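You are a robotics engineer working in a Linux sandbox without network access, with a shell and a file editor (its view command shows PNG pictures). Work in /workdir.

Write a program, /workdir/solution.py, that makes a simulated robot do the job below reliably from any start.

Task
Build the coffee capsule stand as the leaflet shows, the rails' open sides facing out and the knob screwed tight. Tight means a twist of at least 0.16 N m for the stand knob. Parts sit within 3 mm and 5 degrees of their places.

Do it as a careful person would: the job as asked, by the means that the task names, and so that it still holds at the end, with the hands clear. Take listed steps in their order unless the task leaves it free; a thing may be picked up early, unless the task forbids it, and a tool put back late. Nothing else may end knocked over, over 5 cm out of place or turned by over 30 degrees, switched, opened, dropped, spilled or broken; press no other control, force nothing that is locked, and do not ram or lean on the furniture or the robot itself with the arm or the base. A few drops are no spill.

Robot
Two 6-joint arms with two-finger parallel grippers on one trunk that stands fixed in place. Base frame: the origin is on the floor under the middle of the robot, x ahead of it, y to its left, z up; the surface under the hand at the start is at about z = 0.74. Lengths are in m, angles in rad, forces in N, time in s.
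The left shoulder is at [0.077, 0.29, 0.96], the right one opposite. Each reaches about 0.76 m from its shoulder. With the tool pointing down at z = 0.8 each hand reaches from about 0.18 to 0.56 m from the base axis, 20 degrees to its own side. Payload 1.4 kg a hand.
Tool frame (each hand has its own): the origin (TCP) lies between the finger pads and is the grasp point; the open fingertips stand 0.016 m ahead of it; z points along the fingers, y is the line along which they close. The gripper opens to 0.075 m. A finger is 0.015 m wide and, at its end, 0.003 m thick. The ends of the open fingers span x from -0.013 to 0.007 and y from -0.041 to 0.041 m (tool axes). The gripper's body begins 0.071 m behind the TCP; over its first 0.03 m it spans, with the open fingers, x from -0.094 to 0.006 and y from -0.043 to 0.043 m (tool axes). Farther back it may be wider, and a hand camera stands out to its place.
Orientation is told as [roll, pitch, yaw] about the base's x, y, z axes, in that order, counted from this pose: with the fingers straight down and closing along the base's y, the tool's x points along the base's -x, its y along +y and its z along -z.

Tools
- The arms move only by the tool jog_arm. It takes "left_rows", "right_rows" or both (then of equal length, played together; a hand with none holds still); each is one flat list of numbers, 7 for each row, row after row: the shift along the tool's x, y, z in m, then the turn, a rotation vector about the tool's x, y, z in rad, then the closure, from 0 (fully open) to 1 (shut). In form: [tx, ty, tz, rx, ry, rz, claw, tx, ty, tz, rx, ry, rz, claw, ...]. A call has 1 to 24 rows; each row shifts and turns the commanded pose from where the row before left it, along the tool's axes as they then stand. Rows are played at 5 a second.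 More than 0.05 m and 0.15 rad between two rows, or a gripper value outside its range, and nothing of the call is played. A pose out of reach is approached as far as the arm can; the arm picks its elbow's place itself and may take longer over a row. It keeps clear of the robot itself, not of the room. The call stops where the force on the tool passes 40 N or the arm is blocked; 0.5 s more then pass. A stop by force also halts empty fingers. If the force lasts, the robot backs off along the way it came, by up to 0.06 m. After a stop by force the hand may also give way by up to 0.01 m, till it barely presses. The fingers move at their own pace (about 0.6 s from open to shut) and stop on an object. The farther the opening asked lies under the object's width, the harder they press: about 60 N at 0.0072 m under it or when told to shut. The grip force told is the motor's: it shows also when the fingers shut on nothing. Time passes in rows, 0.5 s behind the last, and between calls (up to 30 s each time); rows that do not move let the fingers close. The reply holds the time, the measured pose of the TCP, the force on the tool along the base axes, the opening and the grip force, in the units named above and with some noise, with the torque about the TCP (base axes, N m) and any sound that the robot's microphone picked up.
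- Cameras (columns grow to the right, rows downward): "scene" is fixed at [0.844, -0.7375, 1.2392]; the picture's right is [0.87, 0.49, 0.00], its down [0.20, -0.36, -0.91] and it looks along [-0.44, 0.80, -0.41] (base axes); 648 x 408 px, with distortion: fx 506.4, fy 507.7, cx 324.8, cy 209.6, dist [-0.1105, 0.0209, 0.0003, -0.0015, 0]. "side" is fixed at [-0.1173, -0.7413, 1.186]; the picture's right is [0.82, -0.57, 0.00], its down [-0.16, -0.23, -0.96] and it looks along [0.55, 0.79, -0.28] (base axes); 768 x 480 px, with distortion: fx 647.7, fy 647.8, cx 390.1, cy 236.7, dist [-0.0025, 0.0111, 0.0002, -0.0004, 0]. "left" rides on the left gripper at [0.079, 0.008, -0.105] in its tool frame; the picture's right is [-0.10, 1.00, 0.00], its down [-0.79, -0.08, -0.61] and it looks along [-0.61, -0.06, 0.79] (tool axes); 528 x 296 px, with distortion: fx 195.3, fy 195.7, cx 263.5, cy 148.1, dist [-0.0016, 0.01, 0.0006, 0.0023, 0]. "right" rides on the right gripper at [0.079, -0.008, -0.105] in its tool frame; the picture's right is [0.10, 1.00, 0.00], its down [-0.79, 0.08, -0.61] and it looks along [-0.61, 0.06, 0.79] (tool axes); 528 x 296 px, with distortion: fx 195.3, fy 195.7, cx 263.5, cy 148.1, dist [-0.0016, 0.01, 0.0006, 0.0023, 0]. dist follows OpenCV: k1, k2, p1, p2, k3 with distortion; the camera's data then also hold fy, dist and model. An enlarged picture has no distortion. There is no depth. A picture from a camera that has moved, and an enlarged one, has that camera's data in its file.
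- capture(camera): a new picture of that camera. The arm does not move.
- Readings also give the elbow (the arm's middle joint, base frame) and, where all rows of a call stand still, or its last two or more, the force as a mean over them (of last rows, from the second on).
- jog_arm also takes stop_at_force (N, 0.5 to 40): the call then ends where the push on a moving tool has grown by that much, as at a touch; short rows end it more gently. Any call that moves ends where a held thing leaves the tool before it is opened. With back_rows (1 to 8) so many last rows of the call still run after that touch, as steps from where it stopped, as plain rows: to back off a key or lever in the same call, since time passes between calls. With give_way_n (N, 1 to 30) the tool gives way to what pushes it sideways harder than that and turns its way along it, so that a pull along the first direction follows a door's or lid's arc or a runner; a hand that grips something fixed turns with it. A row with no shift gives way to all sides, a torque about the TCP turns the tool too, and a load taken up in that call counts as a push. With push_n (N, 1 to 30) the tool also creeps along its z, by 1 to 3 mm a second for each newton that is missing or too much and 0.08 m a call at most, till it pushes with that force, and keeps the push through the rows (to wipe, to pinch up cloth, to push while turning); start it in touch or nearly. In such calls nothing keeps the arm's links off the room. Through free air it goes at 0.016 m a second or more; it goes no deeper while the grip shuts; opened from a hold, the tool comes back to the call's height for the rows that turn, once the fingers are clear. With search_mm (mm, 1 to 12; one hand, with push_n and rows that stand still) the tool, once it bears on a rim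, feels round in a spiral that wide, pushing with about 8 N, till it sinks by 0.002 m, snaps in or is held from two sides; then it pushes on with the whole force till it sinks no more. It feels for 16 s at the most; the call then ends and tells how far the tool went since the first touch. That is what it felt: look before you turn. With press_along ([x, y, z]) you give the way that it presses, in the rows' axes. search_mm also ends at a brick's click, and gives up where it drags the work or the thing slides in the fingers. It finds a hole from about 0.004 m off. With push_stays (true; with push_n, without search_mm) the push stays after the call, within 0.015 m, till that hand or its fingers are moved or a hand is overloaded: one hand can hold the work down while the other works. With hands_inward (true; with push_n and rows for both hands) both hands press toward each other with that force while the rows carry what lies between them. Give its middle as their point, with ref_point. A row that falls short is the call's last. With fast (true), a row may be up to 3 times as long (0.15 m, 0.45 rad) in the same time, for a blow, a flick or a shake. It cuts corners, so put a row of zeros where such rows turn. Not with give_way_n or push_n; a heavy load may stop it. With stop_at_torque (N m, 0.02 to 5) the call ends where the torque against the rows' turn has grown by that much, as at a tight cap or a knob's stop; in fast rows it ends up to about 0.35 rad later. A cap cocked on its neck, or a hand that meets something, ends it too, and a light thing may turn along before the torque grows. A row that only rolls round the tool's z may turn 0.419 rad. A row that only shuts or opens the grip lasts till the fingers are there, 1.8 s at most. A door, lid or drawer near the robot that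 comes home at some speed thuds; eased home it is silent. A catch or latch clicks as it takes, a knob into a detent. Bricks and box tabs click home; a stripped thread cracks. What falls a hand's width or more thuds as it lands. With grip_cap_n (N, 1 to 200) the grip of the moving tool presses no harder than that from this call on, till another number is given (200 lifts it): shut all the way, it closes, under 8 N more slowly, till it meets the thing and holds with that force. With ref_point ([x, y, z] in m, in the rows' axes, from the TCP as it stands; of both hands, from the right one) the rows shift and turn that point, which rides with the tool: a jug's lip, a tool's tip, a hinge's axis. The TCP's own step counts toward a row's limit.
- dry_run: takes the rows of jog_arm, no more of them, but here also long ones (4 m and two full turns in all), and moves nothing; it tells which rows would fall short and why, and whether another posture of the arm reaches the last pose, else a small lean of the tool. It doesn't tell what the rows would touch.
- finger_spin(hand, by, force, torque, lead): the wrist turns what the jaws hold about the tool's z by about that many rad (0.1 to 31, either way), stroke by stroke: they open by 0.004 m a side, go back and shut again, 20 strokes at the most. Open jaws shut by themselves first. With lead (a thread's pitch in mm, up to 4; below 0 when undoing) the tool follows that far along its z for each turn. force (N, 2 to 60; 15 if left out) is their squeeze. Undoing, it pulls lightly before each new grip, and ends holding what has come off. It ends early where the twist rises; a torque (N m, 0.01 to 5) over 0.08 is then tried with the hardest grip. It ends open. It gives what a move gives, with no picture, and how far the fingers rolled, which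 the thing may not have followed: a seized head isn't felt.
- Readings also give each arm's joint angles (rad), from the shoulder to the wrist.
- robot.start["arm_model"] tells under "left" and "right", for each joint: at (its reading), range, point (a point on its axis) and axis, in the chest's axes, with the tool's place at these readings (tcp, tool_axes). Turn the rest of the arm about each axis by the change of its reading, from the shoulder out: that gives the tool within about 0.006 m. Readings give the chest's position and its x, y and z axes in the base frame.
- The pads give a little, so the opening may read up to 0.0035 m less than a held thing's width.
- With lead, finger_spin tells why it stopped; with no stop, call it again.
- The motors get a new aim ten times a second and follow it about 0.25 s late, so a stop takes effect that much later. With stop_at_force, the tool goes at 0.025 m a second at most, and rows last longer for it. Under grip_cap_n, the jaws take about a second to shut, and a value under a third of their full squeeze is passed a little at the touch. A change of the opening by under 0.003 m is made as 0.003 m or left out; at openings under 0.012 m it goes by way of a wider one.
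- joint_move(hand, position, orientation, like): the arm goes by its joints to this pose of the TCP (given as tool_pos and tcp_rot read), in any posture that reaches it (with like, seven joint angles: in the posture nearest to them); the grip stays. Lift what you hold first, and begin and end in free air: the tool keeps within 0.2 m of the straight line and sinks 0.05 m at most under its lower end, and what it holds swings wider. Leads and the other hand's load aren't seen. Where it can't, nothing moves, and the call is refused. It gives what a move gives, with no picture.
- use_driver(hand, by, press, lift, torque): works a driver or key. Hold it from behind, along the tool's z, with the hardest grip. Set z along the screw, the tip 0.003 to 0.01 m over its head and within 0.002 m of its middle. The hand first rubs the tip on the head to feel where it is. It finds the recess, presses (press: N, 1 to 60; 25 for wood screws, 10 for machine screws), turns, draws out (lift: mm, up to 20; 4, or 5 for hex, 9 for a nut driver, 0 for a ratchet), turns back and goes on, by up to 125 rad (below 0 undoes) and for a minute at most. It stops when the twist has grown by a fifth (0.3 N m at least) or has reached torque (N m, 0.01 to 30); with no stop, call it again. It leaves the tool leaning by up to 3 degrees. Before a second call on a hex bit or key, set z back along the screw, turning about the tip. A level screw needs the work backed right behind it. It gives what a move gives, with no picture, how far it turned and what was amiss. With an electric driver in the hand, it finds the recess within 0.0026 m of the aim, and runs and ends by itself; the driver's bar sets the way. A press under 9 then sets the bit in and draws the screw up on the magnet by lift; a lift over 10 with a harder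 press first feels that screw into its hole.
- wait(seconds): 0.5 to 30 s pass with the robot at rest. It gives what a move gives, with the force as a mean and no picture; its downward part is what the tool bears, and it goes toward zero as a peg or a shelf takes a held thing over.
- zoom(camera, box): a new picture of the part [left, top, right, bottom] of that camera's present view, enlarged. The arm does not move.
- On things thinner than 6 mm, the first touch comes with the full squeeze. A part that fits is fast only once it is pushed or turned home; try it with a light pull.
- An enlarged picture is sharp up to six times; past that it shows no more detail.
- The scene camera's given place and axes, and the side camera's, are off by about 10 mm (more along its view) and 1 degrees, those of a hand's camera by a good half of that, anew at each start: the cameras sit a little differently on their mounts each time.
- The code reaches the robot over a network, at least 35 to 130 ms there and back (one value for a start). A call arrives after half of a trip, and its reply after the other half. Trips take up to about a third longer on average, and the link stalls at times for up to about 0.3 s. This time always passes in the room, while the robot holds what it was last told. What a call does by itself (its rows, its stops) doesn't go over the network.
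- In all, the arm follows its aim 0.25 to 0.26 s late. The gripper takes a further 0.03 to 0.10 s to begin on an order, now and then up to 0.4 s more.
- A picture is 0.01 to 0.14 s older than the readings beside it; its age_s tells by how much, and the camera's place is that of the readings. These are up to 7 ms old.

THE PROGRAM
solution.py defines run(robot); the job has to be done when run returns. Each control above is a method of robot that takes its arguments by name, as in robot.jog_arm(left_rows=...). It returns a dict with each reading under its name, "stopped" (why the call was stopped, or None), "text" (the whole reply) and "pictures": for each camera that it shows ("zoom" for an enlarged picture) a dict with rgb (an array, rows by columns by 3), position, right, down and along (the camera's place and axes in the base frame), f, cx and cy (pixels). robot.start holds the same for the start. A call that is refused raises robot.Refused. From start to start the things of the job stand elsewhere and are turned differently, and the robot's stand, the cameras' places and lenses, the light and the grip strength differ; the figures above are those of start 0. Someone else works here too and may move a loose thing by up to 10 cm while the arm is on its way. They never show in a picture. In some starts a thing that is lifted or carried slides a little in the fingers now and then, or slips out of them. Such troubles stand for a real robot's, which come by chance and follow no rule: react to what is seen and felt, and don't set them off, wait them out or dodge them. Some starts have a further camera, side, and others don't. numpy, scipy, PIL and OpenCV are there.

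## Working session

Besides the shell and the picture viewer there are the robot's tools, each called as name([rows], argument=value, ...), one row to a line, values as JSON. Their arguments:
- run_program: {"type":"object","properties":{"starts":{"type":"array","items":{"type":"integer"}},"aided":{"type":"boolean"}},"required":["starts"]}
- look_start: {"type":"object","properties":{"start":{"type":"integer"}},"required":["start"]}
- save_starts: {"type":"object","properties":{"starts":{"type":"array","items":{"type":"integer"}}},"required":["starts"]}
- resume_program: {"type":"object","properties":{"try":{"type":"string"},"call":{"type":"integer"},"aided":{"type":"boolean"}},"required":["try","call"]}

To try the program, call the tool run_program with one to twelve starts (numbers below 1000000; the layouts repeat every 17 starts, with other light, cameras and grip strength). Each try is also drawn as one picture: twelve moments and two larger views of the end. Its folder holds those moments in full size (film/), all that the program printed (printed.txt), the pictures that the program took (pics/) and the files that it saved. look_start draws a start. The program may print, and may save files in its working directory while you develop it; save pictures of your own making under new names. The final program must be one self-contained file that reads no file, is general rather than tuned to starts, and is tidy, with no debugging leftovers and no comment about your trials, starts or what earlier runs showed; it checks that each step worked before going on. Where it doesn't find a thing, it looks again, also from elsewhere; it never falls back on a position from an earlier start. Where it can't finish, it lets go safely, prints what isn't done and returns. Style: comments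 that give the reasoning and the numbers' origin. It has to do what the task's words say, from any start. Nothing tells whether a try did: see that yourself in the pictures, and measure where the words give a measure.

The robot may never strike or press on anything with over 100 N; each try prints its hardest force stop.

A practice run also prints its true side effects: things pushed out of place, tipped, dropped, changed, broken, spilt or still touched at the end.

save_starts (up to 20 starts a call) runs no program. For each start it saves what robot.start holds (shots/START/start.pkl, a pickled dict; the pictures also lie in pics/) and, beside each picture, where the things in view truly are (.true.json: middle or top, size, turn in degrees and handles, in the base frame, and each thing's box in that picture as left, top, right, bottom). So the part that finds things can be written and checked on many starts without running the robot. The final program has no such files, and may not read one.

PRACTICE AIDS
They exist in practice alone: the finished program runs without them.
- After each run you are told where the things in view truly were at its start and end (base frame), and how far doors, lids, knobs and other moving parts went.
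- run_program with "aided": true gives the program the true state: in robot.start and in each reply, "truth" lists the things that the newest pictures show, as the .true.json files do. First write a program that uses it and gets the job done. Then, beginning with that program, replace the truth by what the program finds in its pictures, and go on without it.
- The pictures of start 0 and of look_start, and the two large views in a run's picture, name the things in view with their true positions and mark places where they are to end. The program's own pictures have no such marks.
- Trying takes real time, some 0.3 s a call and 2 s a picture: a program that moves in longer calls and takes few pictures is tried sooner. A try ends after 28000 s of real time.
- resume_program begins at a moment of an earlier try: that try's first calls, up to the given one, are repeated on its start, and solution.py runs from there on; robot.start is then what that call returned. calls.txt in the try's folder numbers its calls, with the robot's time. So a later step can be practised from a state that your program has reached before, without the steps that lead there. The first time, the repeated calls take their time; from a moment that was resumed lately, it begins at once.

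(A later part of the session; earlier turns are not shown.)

```bash
cd /workdir && cat dev/d_arm.py dev/e_bench.py
```

```text
# ---------------------------------------------------------------------------
# One arm: its reach, the error of its readings, and its motions
# ---------------------------------------------------------------------------

class Trouble(Exception):
    """A step did not work out."""


class Hopeless(Exception):
    """Trying again would not help."""


FINGERS_DOWN = np.diag([-1.0, 1.0, -1.0])
WIDE_OPEN = 75                      # mm
PAD = np.array([0, 0, 11 * MM])     # where the fingers bear: 5 mm short of their ends


def attitude(heading, lean):
    """Jaws level, the fingers leaning from straight down toward heading."""
    return rot([0, 0, heading]) @ rot([0, -lean, 0]) @ FINGERS_DOWN


def heading_of(T):
    return bearing_of(T[:3, 1]) - np.pi / 2


def lean_of(T):
    return np.arctan2(T[:3, 2] @ level(heading_of(T)), -T[2, 2])


def steps(A, B, shift, turn):
    """Poses on the straight way from A (left out) to B, at most shift and turn apart."""
    d = offset(A, B)
    n = int(max(norm(d[:3]) / shift, norm(d[3:]) / turn)) + 1
    return [nudged(A, d * i / n) for i in range(1, n + 1)]


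def camera_pose(picture):
    u, _, vt = np.linalg.svd(np.array([picture["right"], picture["down"], picture["along"]]).T)
    return frame(picture["position"], u @ vt)


class Linkage:
    """The arm in closed form: a turret, three parallel hinges, a side hinge and a roll."""

    STIFFNESS = np.array([80, 80, 80, 10, 10, 10])      # N m a rad, from the sag under a known load

    def __init__(self, model, chest):
        used = [0, 1, 3, 4, 5, 6]       # the model's third joint is a dummy
        point, axis = np.array(model["point"])[used] + chest, np.array(model["axis"])[used]
        at, self.ranges = np.array(model["at"])[used], np.array(model["range"])[used]
        wrist = point[4] + axis[4] * ((point[5] - point[4]) @ axis[4])
        tool = frame(np.add(model["tcp"], chest), np.array(model["tool_axes"]).T)
        self.wrist = apply(inv(tool), wrist)
        self.base = np.r_[point[0, :2], point[1, 2]]
        self.stand_off = norm(point[1] - self.base)
        self.upper, self.fore, self.palm = norm(np.array([point[2], point[3], wrist]) - point[1:4])
        self.zero = 0
        self.zero = at - self.solve(tool)[0]
        # The side hinge's and the roll's ranges are even about their middles: no sign is needed.
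        self.zero[[0, 4, 5]] = 0, self.ranges[4].mean(), 0

    def solve(self, T):
        """Joint angles, the length (m) that the arm has to spare, and the joints' points and axes."""
        wrist, x, z = apply(T, self.wrist), T[:3, 0], T[:3, 2]
        turret = bearing_of(wrist - self.base)
        out, across = level(turret), level(turret + np.pi / 2)
        palm = np.arctan2(z @ out, z[2]) % (2 * np.pi)
        side_axis = np.cos(palm) * out - np.sin(palm) * UP
        shoulder = self.base + self.stand_off * out
        hinge = wrist - self.palm * (np.sin(palm) * out + np.cos(palm) * UP)
        ahead, above = (hinge - shoulder) @ out, hinge[2] - shoulder[2]
        span, a, b = np.hypot(ahead, above), self.upper, self.fore
        bend = np.arccos(np.clip((span ** 2 - a * a - b * b) / (2 * a * b), -1, 1))
        upper = np.arctan2(ahead, above) - np.arctan2(b * np.sin(bend), a + b * np.cos(bend))
        elbow = shoulder + a * (np.sin(upper) * out + np.cos(upper) * UP)
        angles = np.array([turret, upper, bend, palm - upper - bend, np.arcsin(z @ across),
                           np.arctan2(-side_axis @ T[:3, 1], side_axis @ x)]) + self.zero
        return (angles, a + b - span, np.array([self.base, shoulder, elbow, hinge, wrist, wrist]),
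                np.array([UP, across, across, across, side_axis, z]))

    def slack(self, T):
        """How far (m) the pose is inside the arm's reach; a joint's spare turn counts at 0.2 m."""
        angles, spare, _, _ = self.solve(T)
        turn = min((angles - self.ranges[:, 0]).min(), (self.ranges[:, 1] - angles).min())
        return min(spare, 0.2 * turn)

    def pressing(self, T, push, twist=0.0):
        """The aim for which fingers that are held at T push straight down (N) and twist (N m).

        An aim straight under T would not do: the soft wrist would push as hard outward as down.
        """
        _, _, points, axes = self.solve(T)
        torques = (axes * (np.cross(apply(T, PAD) - points, -push * UP) + twist * UP)).sum(1)
        for point, turn in zip(points[::-1], (axes * (torques / self.STIFFNESS)[:, None])[::-1]):
            T = frame(point, rot(turn)) @ frame(-point) @ T
        return T


class ReadingError:
    """Where the tool truly is, given where it is read: a Gaussian process over sightings.

    The error is mostly that of joints whose zero is off, the wrist's by the most. Smooth
    terms in posture and in time take up the rest (sag, play).
    """

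    JOINTS = np.array([0.7, 0.8, 1.0, 2.5, 2.0, 2.5]) * DEG
    TOOL = np.array([1.5 * MM, 1 * MM, 3 * MM] + [0.6 * DEG] * 3)
    BASE = np.array([8 * MM] * 3 + [0.2 * DEG] * 3)
    REST = np.array([0.7 * MM] * 3 + [0.2 * DEG] * 3)

    def __init__(self, linkage):
        self.linkage = linkage
        self.features, self.angles, self.errors = np.zeros((0, 18)), np.zeros((0, 6)), np.zeros(0)
        self.inverse = np.zeros((0, 0))
        # The place is true to some millimetres amid the work, however the joints are off.
        self.usual = 0
        self.usual = np.diag([1, 1, 1, 0, 0, 0]) @ self._joint_effects(
            frame([0.38, linkage.base[1] / 3, 0.9], FINGERS_DOWN))[1]

    def _joint_effects(self, T):
        angles, _, points, axes = self.linkage.solve(T)
        return angles, np.vstack([np.cross(axes, T[:3, 3] - points).T, axes.T]) - self.usual

    def _describe(self, T):
        angles, effects = self._joint_effects(T)
        return angles, np.c_[effects * self.JOINTS, np.kron(np.eye(2), T[:3, :3]) * self.TOOL,
                             np.diag(self.BASE)]

    def _kernel(self, angles, features, index):
        apart = norm(angles[:, None] - self.angles)
        since = np.abs(index[:, None] - np.arange(len(self.angles)))
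        likeness = np.exp(-(apart / 0.6) ** 2) + 0.4 * np.exp(-apart / 0.3 - since / 3)
        return features @ self.features.T + np.kron(likeness, np.diag(self.REST ** 2))

    def learn(self, read, true):
        angles, features = self._describe(read)
        self.angles = np.vstack([self.angles, angles])[-60:]
        self.features = np.vstack([self.features, features])[-360:]
        self.errors = np.r_[self.errors, offset(read, true)][-360:]
        n = len(self.angles)
        noise = np.diag(np.tile((0.3 * self.REST) ** 2, n))
        self.inverse = np.linalg.inv(self._kernel(self.angles, self.features, np.arange(n)) + noise)

    def at(self, read):
        """The step from the read pose to the true one, and its standard deviations."""
        angles, features = self._describe(read)
        k = self._kernel(angles[None], features, np.array([len(self.angles) - 1]))
        gain = k @ self.inverse
        variance = (features ** 2).sum(1) + 1.8 * self.REST ** 2 - (gain * k).sum(1)
        return gain @ self.errors, np.sqrt(variance)


class Arm:
    """All poses that an Arm takes and gives are true ones, unless they are called read or aim."""

    def __init__(self, robot, side):
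        self.robot, self.side, self.reply = robot, side, robot.start
        self.sign = 1 if side == "left" else -1
        self.linkage = Linkage(robot.start["arm_model"][side], np.array(robot.start["chest position"]))
        self.error = ReadingError(self.linkage)
        self.aim, self.gap, self.load = self.read, WIDE_OPEN, None
        self.lens = robot.start["pictures"][side]
        self.hand = Body(side + " hand", hand_shape(WIDE_OPEN), self.read, skin=1 * MM)
        self.wrist = Body(side + " wrist", wrist_shape(), frame(), self.hand)
        self.told_mount = inv(self.read) @ camera_pose(self.lens)
        self.camera = Body(side + " camera", None, self.told_mount, self.hand)
        self.mat_colour = None

    def value(self, name):
        return np.array(self.reply[f"{self.side}_{name}"])

    @property
    def read(self):
        turn = Rotation.from_euler("xyz", self.value("tcp_rot")).as_matrix()
        return frame(self.value("tool_pos"), turn @ FINGERS_DOWN)

    @property
    def pose(self):
        return self.hand.local

    @property
    def opening(self):
        return float(self.value("grip_width")) / MM

    @property
    def holding(self):
        """The opening reads up to 3.5 mm under the width of what is held."""
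        return self.load is not None and -4.5 < self.opening - self.load.width < 2.5

    @property
    def lead(self):
        """From the tool to its aim. Each mm beyond the friction's 3 presses with about 0.3 N."""
        return offset(self.read, self.aim)

    def toward(self, place):
        return bearing_of(place - self.linkage.base)

    def reading_for(self, T):
        read = nudged(T, -self.error.at(T)[0])
        return nudged(T, -self.error.at(read)[0])

    def slack(self, T):
        return self.linkage.slack(nudged(T, -self.error.at(T)[0]))

    def play(self, aims, **options):
        for first in range(0, len(aims), 24):
            way, rows = [self.aim, *aims[first:first + 24]], []
            for step in (inv(A) @ B for A, B in itertools.pairwise(way)):
                rows += [*step[:3, 3], *rotvec(step[:3, :3]), 1 - self.gap / WIDE_OPEN]
            try:
                self.reply = self.robot.jog_arm(**{self.side + "_rows": [float(v) for v in rows]}, **options)
            except self.robot.Refused as refusal:
                raise Trouble(f"the {self.side} arm refused: {refusal}") from refusal
            self.aim = self.read if self.reply["stopped"] else way[-1]
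            self.hand.local = nudged(self.read, self.error.at(self.read)[0])
            self.hand.shape = hand_shape(round(self.opening))
            if self.reply["stopped"]:
                raise Trouble(f"the {self.side} arm stopped: {self.reply['stopped']}")

    def move(self, *poses, speed=0.18, rest=1, **options):
        """Straight through the poses, at speed (m/s); rest is the number of still rows at the end."""
        aims, last = [], nudged(self.aim, self.error.at(self.aim)[0])
        for pose in poses:
            aims += [self.reading_for(T) for T in steps(last, pose, speed / 5, 0.135)]
            last = pose
        self.play(aims + aims[-1:] * rest, **options)

    def shift(self, step, rest=0):
        """Nudges the aim, which keeps whatever lead it has over the joints' friction."""
        aims = steps(self.aim, nudged(self.aim, np.r_[step, 0, 0, 0][:6]), 0.01, 0.06)
        self.play(aims + aims[-1:] * rest)

    def settle(self, T, point=(0, 0, 0), across=0.7 * MM, height=1.5 * MM):
        """Friction leaves the tool short of its aim: add what is missing till it is at T.

        The joints stick and slip by about 1 mm, so the limits, which hold for the given
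        point of the tool, are eased try by try.
        """
        for ease in np.linspace(1, 2, 12):
            miss, off = offset(self.pose, T), apply(T, point) - apply(self.pose, point)
            if max(norm(off[:2]) / across, abs(off[2]) / height, norm(miss[3:]) / (0.8 * DEG)) < ease:
                return
            self.shift(0.8 * miss)

    def wriggle(self, aim, radius):
        """Draws a star about an aim at which the load just touches, while the push grows to 2 N."""
        star = [nudged(aim, np.r_[radius * np.sin(k * np.pi / 3) * level(k * np.pi / 17),
                                  0, 0, 4 * radius * np.sin(k * np.pi / 8)]) for k in range(1, 49)]
        self.play([self.linkage.pressing(T, push) for T, push in zip(star, np.linspace(0, 2, 48))])

    def relax(self):
        """Takes back the aim's lead, so that the hand neither presses nor springs off."""
        self.shift(offset(self.aim, self.read))

    def grip(self, gap, force=200):
        """Sets the opening (mm); shut on a thing, the fingers press with force (N) at most."""
        if gap != self.gap or gap == 0:
            self.gap = gap
            self.play([self.aim] * 2, grip_cap_n=force)

    def picture(self, points=None):
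        """The whole view, or one enlarged about the points as far as it stays sharp (6 times)."""
        size = np.array(self.lens["rgb"].shape[1::-1], float)
        middle, part = size / 2, 1.0
        if points is not None:
            c = apply(inv(self.camera.pose), points)
            pixels = [self.lens["cx"], self.lens["cy"]] + self.lens["f"] * c[:, :2] / np.maximum(c[:, 2:], 0.01)
            low, high = np.clip(pixels.min(0) - 7, 0, size), np.clip(pixels.max(0) + 7, 0, size)
            part = np.clip(((high - low) / size).max(), 1 / 6, 1)
            middle = np.clip((low + high) / 2, part * size / 2, size - part * size / 2)
        box = np.clip([middle - part * size / 2, middle + part * size / 2], 0, size)
        reply = self.robot.zoom(camera=self.side, box=[float(v) for v in box.ravel()])
        return View(reply["pictures"]["zoom"], self.camera)


# ---------------------------------------------------------------------------
# The bench: where everything is, and ways between it all
# ---------------------------------------------------------------------------

TABLE_Z = 0.74                  # from the task
BOARD_Z = TABLE_Z + 12 * MM
ROD_TOP = 186.3 * MM            # over the board, as are the seats
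RING_SEAT, BLACK_SEAT, CREAM_SEAT = 16 * MM, 25 * MM, 150.8 * MM
KNOB_START, KNOB_SEAT = 183.5 * MM, 177.1 * MM     # where its thread catches, and where it ends
PLATE = 10.8 * MM               # a disc's thickness
RAIL_HALF = 57.5 * MM           # from a rail's middle to its shoulders
TAB = 10.1 * MM                 # the length of a rail's tab
SLOT_RADIUS = 40 * MM


def spread(across, height, tilt, yaw):
    """Standard deviations of a pose, from mm and degrees."""
    return np.array([across * MM, across * MM, height * MM, tilt * DEG, tilt * DEG, yaw * DEG])


def room_shape():
    """From the rod: the board, the table, both walls and the space that the leaflet may take."""
    s = Shape()
    s.block(oblong(-190, 130, -350, 350), -50, 0)
    s.block(oblong(-240, 600, -700, 700), -80, -12)
    s.block(oblong(-600, 600, 580, 900), -80, 900)
    s.block(oblong(-600, 600, -900, -560), -80, 900)
    s.solid([(x, y, z) for x, z in ((185, -12), (350, 260), (600, 260), (600, -12)) for y in (-400, 400)])
    return s


def trunk_shape():
    """In the base frame: the beam that carries the arms."""
    s = Shape()
    s.block(oblong(-200, 180, -430, 430), 700, 885)
    return s


def turned(tilt, step, period=360):
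    """Attitudes that are tipped by tilt about the part's y, one for each step of yaw (degrees)."""
    return [rot([0, 0, yaw * DEG]) @ rot([0, tilt * DEG, 0]) for yaw in np.arange(0, period, step)]


# Colours as ranges of warmth (red over blue) and of brightness: logarithms, the mat's taken as 0.
ORANGE, BRASS = ((0.7, -9), (9, 9)), ((0.4, -9), (9, 9))
DARK, LIGHT, STEEL = ((-9, -9), (0.4, -0.15)), ((-9, -0.15), (0.4, 9)), ((-9, -9), (0.4, 9))


class Part(Body):
    """A part of the kit; its pose is None while it is lost.

    rests are the attitudes that it can lie in. The fingers take it at grip (mm, in its own
    frame), where it is width mm wide.
    """

    def __init__(self, name, shape, colour, rests, width=None, grip=(0, 0, 0)):
        super().__init__(name, shape)
        self.colour, self.rests, self.width, self.grip = colour, rests, width, np.array(grip) * MM
        self.bottom = shape.cloud[:, 2].min() * UP
        self.last_pose, self.seat, self.failures = None, None, 0

    def resting(self, place, R):
        """The pose in attitude R that is over place, with the lowest point at its height."""
        return frame(place - (self.shape.cloud @ R[2]).min() * UP, R)

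    @property
    def outline(self):
        return apply(self.pose, self.shape.cloud)

    def lose(self):
        if self.known:
            self.last_pose = self.pose
        self.local = self.parent = self.seat = None


class Bench:
    def __init__(self, robot):
        self.left, self.right = self.arms = Arm(robot, "left"), Arm(robot, "right")
        self.busy = self.right      # the arm that moved last
        # The board's origin is the spot where the foot comes set down on it.
        self.board = Body("board", mat_shape())
        self.holders = [Body("holder", holder_shape(), frame([x, y, 0]), self.board)
                        for y in (-0.17, -0.27) for x in (-0.08, 0.02)]
        self.room = [Body("room", room_shape(), frame(), self.board), Body("trunk", trunk_shape(), frame())]
        flat = [np.eye(3)]
        self.foot = Part("foot", foot_shape(), STEEL, flat)
        self.ring = Part("bearing", ring_shape(), BRASS,
                         flat + turned(20, 45) + turned(40, 30) + turned(90, 20, 180), 32, (0, 0, 7))
        self.knob = Part("knob", knob_shape(), DARK, flat + turned(90, 20), 28, (0, 0, 12))
        self.black, self.cream = [Part(name, disc_shape(), colour, turned(0, 7.5, 90), 30, (0, 0, 21))
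                                  for name, colour in (("black disc", DARK), ("cream disc", LIGHT))]
        # A rail that has toppled may lean on a holder or on another rail, at any angle.
        toppled = [R @ roll for tilt in (30, 50, 70, 90) for R in turned(tilt, 7.5, 180 if tilt == 90 else 360)
                   for roll in turned(0, 30)]
        self.rails = [Part("rail", rail_shape(), ORANGE, turned(0, 15) + toppled, 52, (-2, 0, 36))
                      for _ in self.holders]
        for rail, holder in zip(self.rails, self.holders):
            rail.parent, rail.local = self.board, raised(holder.local, 12 * MM + RAIL_HALF)
        self.parts = [self.foot, self.ring, self.black, *self.rails, self.cream, self.knob]

    def other(self, arm):
        return self.right if arm is self.left else self.left

    def things(self):
        return self.holders + [p for p in self.parts if p.known]

    def scene(self, arm):
        """All that can hide something from this arm's camera."""
        return [arm.hand, self.other(arm).hand, self.other(arm).wrist] + self.things()

    # -- looking --

    def fingers_view(self, arm):
        box = [(x, y, z) for x, z in ((0.015, 0.02), (-0.02, -0.025)) for y in (-0.052, 0.052)]
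        return arm.picture(apply(arm.pose, box))

    def find_mount(self, arm, views):
        """The camera sits some millimetres off its told place; its own fingers show by how much.

        The fit starts from many places, as an edge in the background can catch it. Tells if it worked.
        """
        fingers, fits = Body("fingers", arm.hand.shape, frame(), arm.hand), []
        for start in itertools.product((-6 * MM, 0, 6 * MM), repeat=3):
            arm.camera.local = frame(start) @ arm.told_mount
            traces = fit(views, [fingers], [], {arm.camera: (arm.told_mount, spread(5, 5, 0.1, 0.1))},
                         (20, 15, 10, 8, 5, 3, 2, 2))
            fits.append((share_met(traces), arm.camera.local))
        share, arm.camera.local = max(fits, key=lambda f: f[0])
        return share > 0.75

    def try_leans(self, view, rail, scene):
        """Its slot lets a rail tip toward the rod by up to 9 degrees; past 3.5 it stays tipped."""
        poses = np.array([rail.seat.pose @ frame(-RAIL_HALF * UP, rot([0, lean, 0])) @ frame(RAIL_HALF * UP)
                          for lean in np.arange(0, 10, 0.5) * DEG])
        rail.put(poses[Trace(view, rail, scene).support(view.edge_odds[3], poses).argmax()], rail.parent)

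    def measure(self, arm, views, parts):
        """Fits the hand to the board in the first view, then all with the parts ({part: spread})."""
        step, doubt = arm.error.at(arm.read)
        arm.hand.local = nudged(arm.read, step)
        hand, loose = {arm.hand: (arm.pose, doubt)}, {}
        marks, scene = [self.board, *self.holders], self.scene(arm)
        fit(views[:1], marks, scene, hand, (8, 5, 3, 2))
        for part in filter(parts.__contains__, self.parts):
            # To the camera, a part is as uncertain as all that lies between the two.
            doubts = [s for p, s in parts.items() if part.rides_on(p)]
            if part is not arm.load:
                doubts.append(spread(1.2, 1.2, 0.2, 0.2))
            if part in self.rails and part.seat:
                self.try_leans(views[-1], part, scene)
            loose[part] = part.local, parts[part]
            seek(views, part, scene, norm(np.transpose(doubts)))
        moved = [b for b in self.things() if any(b.rides_on(p) for p in parts)]
        return fit(views, marks + moved, scene, hand | loose, (4, 3, 2, 2))

    def look(self, arm):
        self.learn(arm, self.measure(arm, [arm.picture()], {}))

    def learn(self, arm, traces):
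        """Only a sighting of fixed things tells anything about the arm."""
        if sum(t.hits().sum() for t in traces if t.body in (self.board, self.foot, *self.holders)) > 20:
            arm.error.learn(arm.read, arm.pose)

    # -- moving about --

    def clearance(self, arm, T, ignore=(), gap=None):
        """The least distance from the hand at T, and from what it holds, to anything else."""
        hand = arm.hand.shape if gap is None else hand_shape(gap)
        cloud = [hand.cloud, arm.wrist.shape.cloud]
        if arm.load is not None and arm.load not in ignore:
            cloud.append(apply(arm.load.local, arm.load.shape.cloud))
        cloud, least = apply(T, np.vstack(cloud)), 0.05
        for body in self.room + self.things() + [self.other(arm).hand, self.other(arm).wrist]:
            if body is not arm.load and body not in ignore:
                pose = body.pose
                near = cloud[norm(cloud - pose[:3, 3]) < body.shape.radius + 0.05]
                if len(near):
                    least = min(least, body.shape.distance(apply(inv(pose), near)).min())
        return least

    def route(self, arm, goal):
        """Waypoints to goal that are in reach and keep 15 mm off things, less near both ends."""
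        start = arm.pose
        ends = [(T[:3, 3], self.clearance(arm, T) - 1.5 * MM) for T in (start, goal)]
        least_slack = min(0.008, arm.slack(start) - 0.002, arm.slack(goal) - 0.002)

        def allowed(T):
            margin = min([0.015] + [room + 0.2 * max(0, norm(T[:3, 3] - p) - 0.04) for p, room in ends])
            return arm.slack(T) > least_slack and self.clearance(arm, T) > margin

        def backed_off(T, rise, back, lean):
            heading = heading_of(T)
            return nudged(T, np.r_[rise * UP - back * level(arm.toward(T[:3, 3])),
                                   -lean * level(heading + np.pi / 2)])

        # The shortest way through a small set of poses over and behind both ends; a leg is
        # checked only when the search comes to use it.
        nodes = [start, goal, self.parking(arm)]
        between = nudged(start, offset(start, goal) / 2)
        anchors = start, between, goal, frame(start[:3, 3], goal[:3, :3]), frame(goal[:3, 3], start[:3, :3])
        for T, rise, back, lean in itertools.product(anchors, (0, 0.04, 0.09, 0.15, 0.22),
                                                     (-0.06, 0, 0.06, 0.14), (0, 0.3)):
            if rise or back:
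                nodes.append(backed_off(T, rise, back, lean))
        places = np.array([T[:3, 3] for T in nodes])
        to_goal = norm(places - places[1])
        queue, done = [(0.0, 0.0, [0])], set()
        while queue:
            _, length, way = heapq.heappop(queue)
            i = way[-1]
            if i in done:
                continue
            if i > 1 and not allowed(nodes[i]):
                done.add(i)
            elif i == 0 or all(allowed(T) for T in steps(nodes[way[-2]], nodes[i], 0.012, 0.08)):
                if i == 1:
                    return [nodes[k] for k in way[1:]]
                done.add(i)
                for k in set(range(len(nodes))) - done:
                    longer = length + norm(places[k] - places[i]) + 0.02
                    heapq.heappush(queue, (longer + to_goal[k], longer, way + [k]))
        raise Trouble(f"no clear way for the {arm.side} arm")

    def travel(self, arm, goal):
        self.park(self.other(arm))
        self.busy = arm
        arm.move(*self.route(arm, goal))

    def parking(self, arm):
        """Out of the other arm's way, and off the wall on its own side."""
        y = np.clip(self.board.place[1] + arm.sign * 0.4, -0.42, 0.42)
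        return frame([0.3, y, 1.0], attitude(0, 15 * DEG))

    def park(self, arm):
        if norm(offset(arm.pose, self.parking(arm))[:3]) > 0.02:
            arm.move(*self.route(arm, self.parking(arm)))
```

```bash
cd /workdir && cat dev/c_vision.py dev/f_find.py
```

```text
# ---------------------------------------------------------------------------
# Seeing: poses are found by laying the shapes' edges on the pictures' edges
# ---------------------------------------------------------------------------

class Body:
    """A shape at a pose, which may ride on another body."""

    def __init__(self, name, shape, local=None, parent=None, skin=-0.1 * MM):
        self.name, self.shape, self.local, self.parent, self.skin = name, shape, local, parent, skin

    @property
    def pose(self):
        return self.local if self.parent is None else self.parent.pose @ self.local

    @property
    def place(self):
        return self.pose[:3, 3]

    @property
    def known(self):
        return self.local is not None and (self.parent is None or self.parent.known)

    def put(self, pose, parent=None):
        self.parent = parent
        self.local = pose if parent is None else inv(parent.pose) @ pose

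    def rides_on(self, other):
        return self is other or (self.parent is not None and self.parent.rides_on(other))


class View:
    """An undistorted picture, and the camera (a Body) that took it."""

    def __init__(self, picture, camera):
        self.camera, self.rgb = camera, picture["rgb"]
        self.f, self.centre = picture["f"], np.array([picture["cx"], picture["cy"]]) - 0.5
        self.size, self.covers = np.array(self.rgb.shape[1::-1]), []

    def freeze(self, hand):
        """Keeps the view valid when the hand that bears the camera moves on."""
        self.camera = Body("camera", None, self.camera.pose)
        self.covers = [Body("hand", hand.shape, hand.pose, skin=hand.skin)]

    def tones(self):
        # The root evens out the contrast of edges on dark and on bright parts.
        return cv2.GaussianBlur(16 * np.sqrt(self.rgb.astype(np.float32) + 6), (0, 0), 0.7)

    def project(self, points):
        c = apply(inv(self.camera.pose), points)
        return self.centre + self.f * c[..., :2] / np.maximum(c[..., 2:], 1e-4)

    def inside(self, pixels, margin=2):
        return ((pixels >= margin) & (pixels <= self.size - 1 - margin)).all(-1)

    def rays(self, pixels):
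        """Directions in the camera's axes."""
        xy = (np.asarray(pixels, float) - self.centre) / self.f
        return np.concatenate([xy, np.ones_like(xy[..., :1])], axis=-1)

    def uncovered(self, bodies):
        """An image that is 0 on the bodies and right beside them, and 1 elsewhere."""
        image = np.ones(self.rgb.shape[:2], np.float32)
        for body in bodies:
            for _, corners in body.shape.solids:
                points = apply(body.pose, corners)
                if apply(inv(self.camera.pose), points)[:, 2].min() > 0.01:
                    hull = cv2.convexHull(self.project(points).astype(np.int32))
                    cv2.polylines(cv2.fillConvexPoly(image, hull, 0), [hull], True, 0, 7)
        return image

    def edge_maps(self, covering=(), explained=()):
        """For each of 8 directions, how clear (0 to 1) an edge runs within a pixel of each place.

        Left out is all that the covering bodies take up, and the edges of explained traces.
        """
        gx, gy = (cv2.Sobel(self.tones, cv2.CV_32F, *d, scale=1 / 8) for d in ((1, 0), (0, 1)))
        xx, xy, yy = ((a * b).sum(-1) for a, b in ((gx, gx), (gx, gy), (gy, gy)))
        strength = np.hypot(xx - yy, 2 * xy)
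        clear = strength / (cv2.dilate(strength, np.ones((3, 3))) + 12 + 4 * np.median(strength))
        clear *= self.uncovered(covering)
        turn = np.arctan2(2 * xy, xx - yy) - np.arange(8)[:, None, None] * np.pi / 4
        maps = np.array([cv2.dilate(m, np.ones((3, 3))) for m in clear * np.maximum(np.cos(turn), 0) ** 3])
        for trace in explained:
            trace.project()
            for k, (u, v) in zip(trace.directions(), trace.pixels.round().astype(int)):
                maps[np.arange(k - 1, k + 2) % 8, v - 3:v + 4, u - 3:u + 4] = 0
        maps[:, [0, -1]] = maps[:, :, [0, -1]] = 0
        return maps.astype(np.float32)

    def edge_odds(self):
        """Edge maps for several allowances (px), less what a hit by chance would earn thereabouts."""
        maps, odds = self.edge_maps(), {}
        for allowance in (1, 2, 3, 5):
            wide = [cv2.dilate(m, np.ones((2 * allowance - 1,) * 2)) for m in maps]
            odds[allowance] = np.array([cv2.blur(m, (3, 3)) - 0.7 * cv2.blur(m, (41, 41)) for m in wide])
        return odds

    def hidden(self, points, bodies):
        hidden = np.zeros(len(points), bool)
        for body in [*bodies, *self.covers]:
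            back, rest = inv(body.pose), ~hidden
            hidden[rest] = body.shape.hides(apply(back, self.camera.place),
                                            apply(back, points[rest]), body.skin)
        return hidden

    def shows(self, points, bodies):
        """Nearly all of the points are in the frame, and the bodies hide less than half."""
        return self.inside(self.project(points)).mean() > 0.8 and self.hidden(points, bodies).mean() < 0.45


def sample(image, pixels):
    flat = pixels.reshape(-1, 2).astype(np.float32)
    grid = np.resize(flat, (len(flat) // 1024 + 1, 1024, 2))    # remap limits each side's length
    values = cv2.remap(image, grid, None, cv2.INTER_LINEAR, borderMode=cv2.BORDER_REPLICATE)
    return values.reshape(-1, *image.shape[2:])[:len(flat)].reshape(pixels.shape[:-1] + image.shape[2:])


class Trace:
    """The edges of one body that one view should show, thinned to a point every few pixels."""

    def __init__(self, view, body, scene, every=4):
        self.view, self.body = view, body
        points, tangents, labels = body.shape.edges_from(apply(inv(body.pose), view.camera.place))
        world = apply(body.pose, points)
        pixels = view.project(world)
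        keep = np.flatnonzero(view.inside(pixels, 4))
        cells = (pixels[keep] // every).astype(int) @ [1, 1000] + labels[keep] * 1000000
        keep = keep[np.sort(np.unique(cells, return_index=True)[1])]
        keep = keep[~view.hidden(world[keep], scene)]
        self.points, self.tangents, self.labels = points[keep], tangents[keep], labels[keep]

    def project(self):
        T = self.body.pose
        self.world = apply(T, self.points)
        self.pixels = self.view.project(self.world)
        self.along = unit(self.view.project(apply(T, self.points + 1e-4 * self.tangents)) - self.pixels)
        self.across = self.along[:, ::-1] * [1, -1]

    def importance(self):
        """Short edges count nearly like long ones, or a rail that slid along itself would pass."""
        _, edge, lengths = np.unique(self.labels, return_inverse=True, return_counts=True)
        return np.minimum(1, 12 / lengths[edge]) ** 0.75

    def directions(self):
        return (np.arctan2(self.across[:, 1], self.across[:, 0]) * 8 / np.pi).round().astype(int) % 8

    def support(self, maps, poses):
        """How well the edge maps bear the trace out, for each of many poses of the body."""
        if len(self.points) < 12:
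            return np.zeros(len(poses))
        self.project()
        weights = np.cumsum(self.importance())
        some = np.unique(np.searchsorted(weights, np.linspace(0, weights[-1], 80)))
        seen = np.float32(inv(self.view.camera.pose) @ poses).transpose(1, 0, 2)
        x, y, z = seen[:3] @ np.float32(np.c_[self.points[some], np.ones(len(some))].T)
        scale = self.view.f / np.maximum(z, 1e-3)
        u, v = (np.clip(c * scale + (middle + 0.5), 0, size - 1).astype(int)
                for c, middle, size in zip((x, y), self.view.centre, self.view.size))
        return maps[self.directions()[some], v, u].mean(1)

    def match(self, reach):
        """For each point, the most likely picture edge within reach (px) across it."""
        self.project()
        step = max(0.5, reach / 16)
        s = np.arange(-int(reach / step) - 3, int(reach / step) + 4) * step
        line = self.pixels[:, None] + s[:, None] * self.across[:, None]
        profile = sum(sample(self.view.tones, line + k * self.along[:, None]) for k in (-1.5, 0, 1.5)) / 3
        slope = norm((profile[:, 2:] - profile[:, :-2]) * self.body.shape.channels) / (2 * step)
        before, here, after, s = slope[:, :-2], slope[:, 1:-1], slope[:, 2:], s[2:-2]
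        peak = (here >= before) & (here > after) & (here > 2.5)
        merit = peak * here / (here + 10) * np.exp(-(s / reach) ** 2)
        at = np.arange(len(merit)), merit.argmax(1)
        bend = np.minimum(before[at] - 2 * here[at] + after[at], -1e-6)
        self.miss = s[at[1]] + step * np.clip(0.5 * (before[at] - after[at]) / bend, -0.5, 0.5)
        self.found = self.pixels + self.miss[:, None] * self.across
        self.weight = peak[at] * here[at] ** 2 / (here[at] ** 2 + 36)

    def gradient(self):
        """How many pixels each point moves across its edge for a metre along each base axis."""
        camera = self.view.camera.pose
        c = apply(inv(camera), self.world)
        g = np.c_[self.across, -(self.across * c[:, :2]).sum(1) / c[:, 2]] * self.view.f / c[:, 2:]
        return g @ camera[:3, :3].T

    def hits(self):
        return (np.abs(self.miss) < 1.3) & (self.weight > 0.2)

    def variety(self):
        """0 if the edges met are all parallel, as they are on any stripes; at most 0.5."""
        weights = self.importance() * self.hits()
        return np.linalg.eigvalsh((self.across.T * weights) @ self.across)[0] / weights.sum()


def fit(views, bodies, scene, free, reaches):
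    """Moves the free bodies till the edges of `bodies` lie on those in the views.

    free maps a body to (expected pose, spread): six standard deviations of a step from that
    pose, in its parent's axes. Returns the traces, which tell how well the edges were met.
    """
    order = list(free)
    stiffness = np.concatenate([np.asarray(free[b][1], float) ** -2 for b in order])
    for k, reach in enumerate(reaches):
        if k % 2 == 0:
            traces = [Trace(v, b, scene) for v in views for b in bodies]
            traces = [t for t in traces if len(t.points) > 2]
        for t in traces:
            t.match(reach)
        for _ in range(3):
            H = np.diag(stiffness)
            pull = stiffness * np.concatenate([offset(b.local, free[b][0]) for b in order])
            for t in traces:
                t.project()
                t.miss = ((t.found - t.pixels) * t.across).sum(1)
                g, J = t.gradient(), np.zeros((len(t.miss), len(pull)))
                for i, b in enumerate(order):
                    sign = t.body.rides_on(b) - t.view.camera.rides_on(b)
                    if sign:
                        axes = sign * (np.eye(3) if b.parent is None else b.parent.pose[:3, :3])
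                        J[:, 6 * i:6 * i + 6] = np.c_[g @ axes, np.cross(t.world - b.place, g) @ axes]
                w = t.weight / (1 + (t.miss / (0.45 * reach)) ** 2) ** 2
                H += J.T @ (w[:, None] * J)
                pull += J.T @ (w * t.miss)
            for b, step in zip(order, np.linalg.solve(H, pull).reshape(-1, 6)):
                b.local = nudged(b.local, step)
    return traces


def seek(views, part, scene, doubt):
    """Moves the part to its likeliest pose within some times doubt, a spread as in fit.

    fit alone may settle on the wrong one of several parallel edges. Here poses are drawn at
    random and the best of them are bred on, with ever less allowance for a miss.
    """
    rng, traces = np.random.default_rng(0), [Trace(view, part, scene) for view in views]
    pivot = part.pose @ inv(part.local) @ frame(apply(part.local, part.grip))
    draws = rng.standard_normal((6000, 6)) * rng.choice([0.3, 1, 2, 3], (6000, 1))
    for allowance in (5, 3, 2, 1, 1):
        moves = np.tile(np.eye(4), (len(draws), 1, 1))
        moves[:, :3, 3] = draws[:, :3] * doubt[:3]
        moves[:, :3, :3] = Rotation.from_rotvec(draws[:, 3:] * doubt[3:]).as_matrix()
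        poses = pivot @ moves @ (inv(pivot) @ part.pose)
        # Log odds: neighbouring edge points are not independent, and the prior has long tails.
        odds = sum(min(t.importance().sum() / 2, 80) * t.support(t.view.edge_odds[allowance], poses) for t in traces)
        best = np.argsort(5 * np.log1p((draws ** 2).sum(1) / 4) - odds)[:50]
        scatter = 0.1 * allowance * np.linspace(0, 1.5, 40)[:, None, None]
        draws = (draws[best] + scatter * rng.standard_normal((40, 50, 6))).reshape(-1, 6)
    part.put(poses[best[0]], part.parent)


def share_met(traces, body=None):
    """The share of the traced edges, or of one body's, that the pictures show."""
    traces = [t for t in traces if body in (None, t.body)]
    return sum(t.importance() @ t.hits() for t in traces) / max(10, sum(t.importance().sum() for t in traces))


# ---------------------------------------------------------------------------
# Finding the board and the parts
# ---------------------------------------------------------------------------

def grid(xs, ys, z=0.0):
    return np.array([(x, y, z) for x in xs for y in ys])


CELL = 0.06         # within such a square a part looks about the same everywhere
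WITHIN_CELL = grid(*[np.arange(-CELL / 2, CELL / 2, 2.5 * MM)] * 2)
CELLS = grid(np.arange(-0.22, 0.15, CELL), np.arange(-0.48, 0.49, CELL))    # the table about the board
UPRIGHT_BONUS = 0.06    # a tipped pose has to fit this much better than an upright one


class Finder(Bench):
    def mat_rim(self, arm, view):
        """Pixels on the outline of the mat's green."""
        logs = np.log(cv2.GaussianBlur(view.rgb.astype(np.float32), (0, 0), 1) + 4)
        red, green, blue = np.moveaxis(logs, 2, 0)
        # Ratios of the colours hardly change with the light. The greener half of what lies
        # amid the expected board is taken as the mat's own colour in this camera.
        hue = np.dstack([green - red, green - blue, 0.12 * green])
        points = self.board.place + grid(np.linspace(-0.13, 0.07, 12), np.linspace(-0.2, 0.2, 20))
        pixels = view.project(points)
        pixels = pixels[view.inside(pixels) & ~view.hidden(points, [arm.hand])]
        pixels = pixels[np.argsort(sample(hue, pixels)[:, 0])[len(pixels) // 2:]]
        arm.mat_colour = np.median(sample(view.rgb, pixels), axis=0)
        mat = np.uint8(norm(hue - np.median(sample(hue, pixels), axis=0)) < 0.11)
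        mat = cv2.morphologyEx(mat, cv2.MORPH_OPEN, np.ones((3, 3)))
        # Things on the mat bite into its outline; its own edges lie on the convex hull.
        rim = [np.zeros((0, 2))]
        for contour in cv2.findContours(mat, cv2.RETR_EXTERNAL, cv2.CHAIN_APPROX_NONE)[0]:
            if cv2.contourArea(contour) > 400:
                sides, pixels = ConvexHull(contour[:, 0]).equations, contour[::3, 0]
                rim.append(pixels[(pixels @ sides[:, :2].T + sides[:, 2]).max(1) > -2])
        rim = np.vstack(rim)
        return rim[view.inside(rim, 8) & (sample(view.uncovered([arm.hand]), rim) > 0)]

    def first_fix(self, arm, view, doubt):
        """Places the hand against the board, which may be off by doubt (m). Tells if it worked."""
        rays, read = view.rays(self.mat_rim(arm, view)), arm.read
        limits = np.array([doubt, doubt, 0.01, 0.1, 0.1, 0.1])

        def misses(step, scale):
            camera = nudged(read, step) @ arm.camera.local
            ways = rays @ camera[:3, :3].T
            on_board = camera[:3, 3] + ways * (BOARD_Z - camera[2, 3]) / np.minimum(ways[:, 2:], -0.05)
            beyond = ((on_board - self.board.place)[:, [0, 0, 1, 1]] - np.multiply(MAT, MM)) * [-1, 1, -1, 1]
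            miss = (beyond.max(1) + 2 * MM) / scale     # the rim's pixels lie just inside the mat
            return np.r_[miss / np.hypot(1, miss), step / limits]

        fixes = []
        for start in doubt * grid((-0.4, 0, 0.4), (-0.7, 0, 0.7)):
            step = np.r_[start, 0, 0, 0]
            for scale in (0.04, 0.015, 0.005):
                result = least_squares(misses, step, args=(scale,), x_scale=[0.01] * 3 + [0.05] * 3)
                step = result.x
            fixes.append(result)
        arm.hand.local = nudged(read, min(fixes, key=lambda r: r.cost).x)
        traces = fit([view], [self.board, *self.holders, *self.rails], self.scene(arm),
                     {arm.hand: (read, limits)}, (6, 4, 3, 3, 2, 2))
        return share_met(traces, self.board) > 0.6 and share_met(traces) > 0.6

    def find_board(self):
        """From over the table's near edge each camera takes in the whole board.

        The left arm's readings settle where the board is; all else is measured against the board.
        """
        self.board.local = frame([0.46, 0, BOARD_Z])     # amid the arms' reach, till it is seen
        for arm in self.arms:
            arm.move(frame([0.28, arm.sign * 0.26, 1.01], attitude(0, 5 * DEG)))
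        for arm, doubt in zip(self.arms, (0.12, 0.02)):
            views = [self.fingers_view(arm)]
            for x, y in ((0.26, 0.1), (0.23, 0.04), (0.3, 0.15), (0.27, 0.22), (0.33, 0.05)):
                arm.move(frame([x, arm.sign * y, 1.0], FINGERS_DOWN))
                views.append(self.fingers_view(arm))
                if self.find_mount(arm, views[-2:]) and self.first_fix(arm, arm.picture(), doubt):
                    break
            else:
                raise Trouble(f"the {arm.side} camera does not find the work board")
            if arm is self.left:
                back = frame(arm.read[:3, 3] - arm.hand.place)
                back[2, 3] = 0
                self.board.local, arm.hand.local = back @ self.board.local, back @ arm.pose
            arm.error.learn(arm.read, arm.pose)
            # Two more sightings with the wrist turned tell the joints' errors apart.
            for x, y, heading, lean in ((0.3, 0.17, 20, 10), (0.34, 0.28, 45, 20)):
                arm.move(frame([x, arm.sign * y, 1.0], attitude(-arm.sign * heading * DEG, lean * DEG)))
                self.look(arm)

    def ground(self, places):
        x, y, _ = (places - self.board.place).T / MM
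        return np.where((MAT[0] - 6 < x) & (x < MAT[1] + 6) & (abs(y) < MAT[3] + 6), BOARD_Z, TABLE_Z)

    def tinted(self, arm, view, part, points):
        """Which of the points show the part's colour."""
        logs = np.log((sample(view.rgb, view.project(points)) + 8.0) / (arm.mat_colour + 8))
        colours, (low, high) = np.c_[logs[:, 0] - logs[:, 2], logs[:, 1]], part.colour
        return ((colours > low) & (colours < high)).all(1) & view.inside(view.project(points))

    def plausible(self, arm, view, part, pose):
        """What shows of a part at that pose has its colour, and no like part is known to be there."""
        points = apply(pose, part.shape.cloud[::3])
        points += 0.15 * (points.mean(0) - points)
        points = points[~view.hidden(points, [b for b in self.scene(arm) if b is not part])]
        twins = [p for p in self.things() if p is not part and p.name == part.name]
        return (self.tinted(arm, view, part, points).sum() > 0.5 * len(points)
                and all(norm(p.place - pose[:3, 3]) > 0.02 for p in twins))

    def hunches(self, arm, view, part, lift):
        """The likeliest spots for the part, the best first, each as a list of poses."""
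        maps = view.edge_maps([arm.hand, self.other(arm).hand, self.other(arm).wrist],
                              [Trace(view, b, self.scene(arm), 2) for b in (self.board, *self.things())])
        free = view.uncovered(self.things())

        @functools.cache
        def cells_at(height):
            """The cells that show the part's colour at this height, apart from known things."""
            levels = (self.board.place + CELLS + height * UP)[:, None] + WITHIN_CELL
            return [self.board.place + cell for cell, points in zip(CELLS, levels)
                    if self.tinted(arm, view, part, points) @ sample(free, view.project(points)) >= 10]

        scored = []
        for R in part.rests:
            rest = part.resting(lift * UP, R)
            for middle in cells_at(round(rest[2, 3], 2)):
                ghost = Body(part.name, part.shape, frame(middle) @ rest)
                poses = np.tile(ghost.pose, (len(WITHIN_CELL), 1, 1))
                poses[:, :3, 3] += WITHIN_CELL + np.outer(self.ground(middle + WITHIN_CELL) - BOARD_Z, UP)
                support = Trace(view, ghost, [ghost], 3).support(maps, poses) + UPRIGHT_BONUS * (R[2, 2] > 0.99)
                scored.append((support.max(), poses[support.argmax()].copy()))
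        spots = []
        for support, pose in sorted(scored, key=lambda s: -s[0])[:300]:
            if support > 0.25 and self.plausible(arm, view, part, pose):
                sight_line = unit(pose[:3, 3] - view.camera.place)
                same = [s for s in spots if norm(np.cross(s[0][:3, 3] - pose[:3, 3], sight_line)) < 0.025]
                same[0].append(pose) if same else spots.append([pose])
        return [poses[:16 if part in self.rails else 6] for poses in spots[:4]]

    def confirm(self, arm, part, poses, views):
        """Tries the poses on an enlarged picture and keeps the best, if its edges are well met.

        One picture can't tell how a part is tipped, so a tipped pose also has to suit two whole
        views. Till there are two that show it, it only serves as a hint.
        """
        close = arm.picture(np.vstack([apply(pose, part.shape.cloud) for pose in poses[:3]]))
        scene, best, most, sure = [part, *self.scene(arm)], None, 0.8, False
        for pose in poses:
            part.put(pose)
            tipped = tilt_of(pose) > 5 * DEG
            doubt, used = (spread(3, 3, 5, 5), [close, *views]) if tipped else (spread(4, 2, 1.5, 8), [close])
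            if tipped:
                seek(views, part, scene, 1.6 * doubt)
            for _ in range(2):
                seek(used, part, scene, doubt)
                traces = fit(used, [part], scene, {part: (pose, doubt)}, (5, 3, 2, 2))
            shown = [t for t in traces if t.view.shows(part.outline, scene[1:])]
            merit = min((share_met([t]) for t in shown), default=0) + UPRIGHT_BONUS * (not tipped)
            self.note(close, part, traces, merit)
            if (merit > most and shown[0].view is close and shown[0].variety() > 0.08
                    and self.plausible(arm, close, part, part.pose)):
                best, most, sure = part.pose, merit, len(shown) == (3 if tipped else 1)
        part.local = best
        if not sure:
            part.lose()
            return False
        # Distance is what a picture tells worst: what nearly touches the ground lies on it.
        sight_line, hover = part.place - arm.camera.place, (part.outline[:, 2] - self.ground(part.outline)).min()
        if abs(hover) < 5 * MM:
            part.put(frame(-hover * sight_line / sight_line[2]) @ best)
        return True

    ROUNDS = 99
    def note(self, *a): pass

    def viewpoints(self, points):
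        """(arm, pose, how well it shows each point) for poses high over the board."""
        for arm, x, y, turn, lean in itertools.product(self.arms, (0.25, 0.33, 0.41), np.arange(-0.3, 0.31, 0.1),
                                                       (-50, 0, 50), (3, 15)):
            place = np.array([x, np.clip(self.board.place[1] + y, -0.4, 0.4), 0.99])
            T = frame(place, attitude(arm.toward(place) + turn * DEG, lean * DEG))
            if arm.sign * y > -0.15 and arm.slack(T) > 0.012:
                view = View(arm.lens, Body("camera", None, T @ arm.camera.local))
                scene = [Body("hand", arm.hand.shape, T, skin=8 * MM), *self.things()]
                seen = view.inside(view.project(points), 25) & ~view.hidden(points, scene)
                yield arm, T, seen * np.minimum(1, 0.4 / norm(points - view.camera.place)) ** 3

    def search(self, part, arm, expected=(), height=0.0):
        """Looks from one place after another, each time for most of what is not yet seen.

        Tells if the part was found.
        """
        points = self.board.place + CELLS + 0.015 * UP
        unseen = np.where(self.ground(points) == BOARD_Z, 1.0, 0.2)
        options, views = None, []
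        # Later rounds allow for a part that has come to lie on a disc or on the foot.
        for lift in ([height] * 5 + [12 * MM, 36 * MM, height] * 3)[:self.ROUNDS]:
            view = arm.picture()
            views = [*views[-1:], view]
            for pose in expected:
                if view.inside(view.project(pose[:3, 3]), 10) and self.confirm(arm, part, [pose], views):
                    return True
            if any(self.confirm(arm, part, poses, views) for poses in self.hunches(arm, view, part, lift)):
                return True
            if part.last_pose is not None:
                unseen += 10 * np.exp(-(norm(points[:, :2] - part.last_pose[:2, 3]) / 0.1) ** 2)
                part.last_pose = None
            view.freeze(arm.hand)
            options = [(a, T, seen) for a, T, seen in options or self.viewpoints(points)
                       if norm((T @ a.camera.local)[:3, 3] - view.camera.place) > 0.08]
            if not options:
                break
            arm, T, seen = max(options, key=lambda option: option[2] @ unseen)
            unseen *= 1 - 0.85 * seen
            arm.grip(WIDE_OPEN)
            self.travel(arm, T)
            self.look(arm)
        return False
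```

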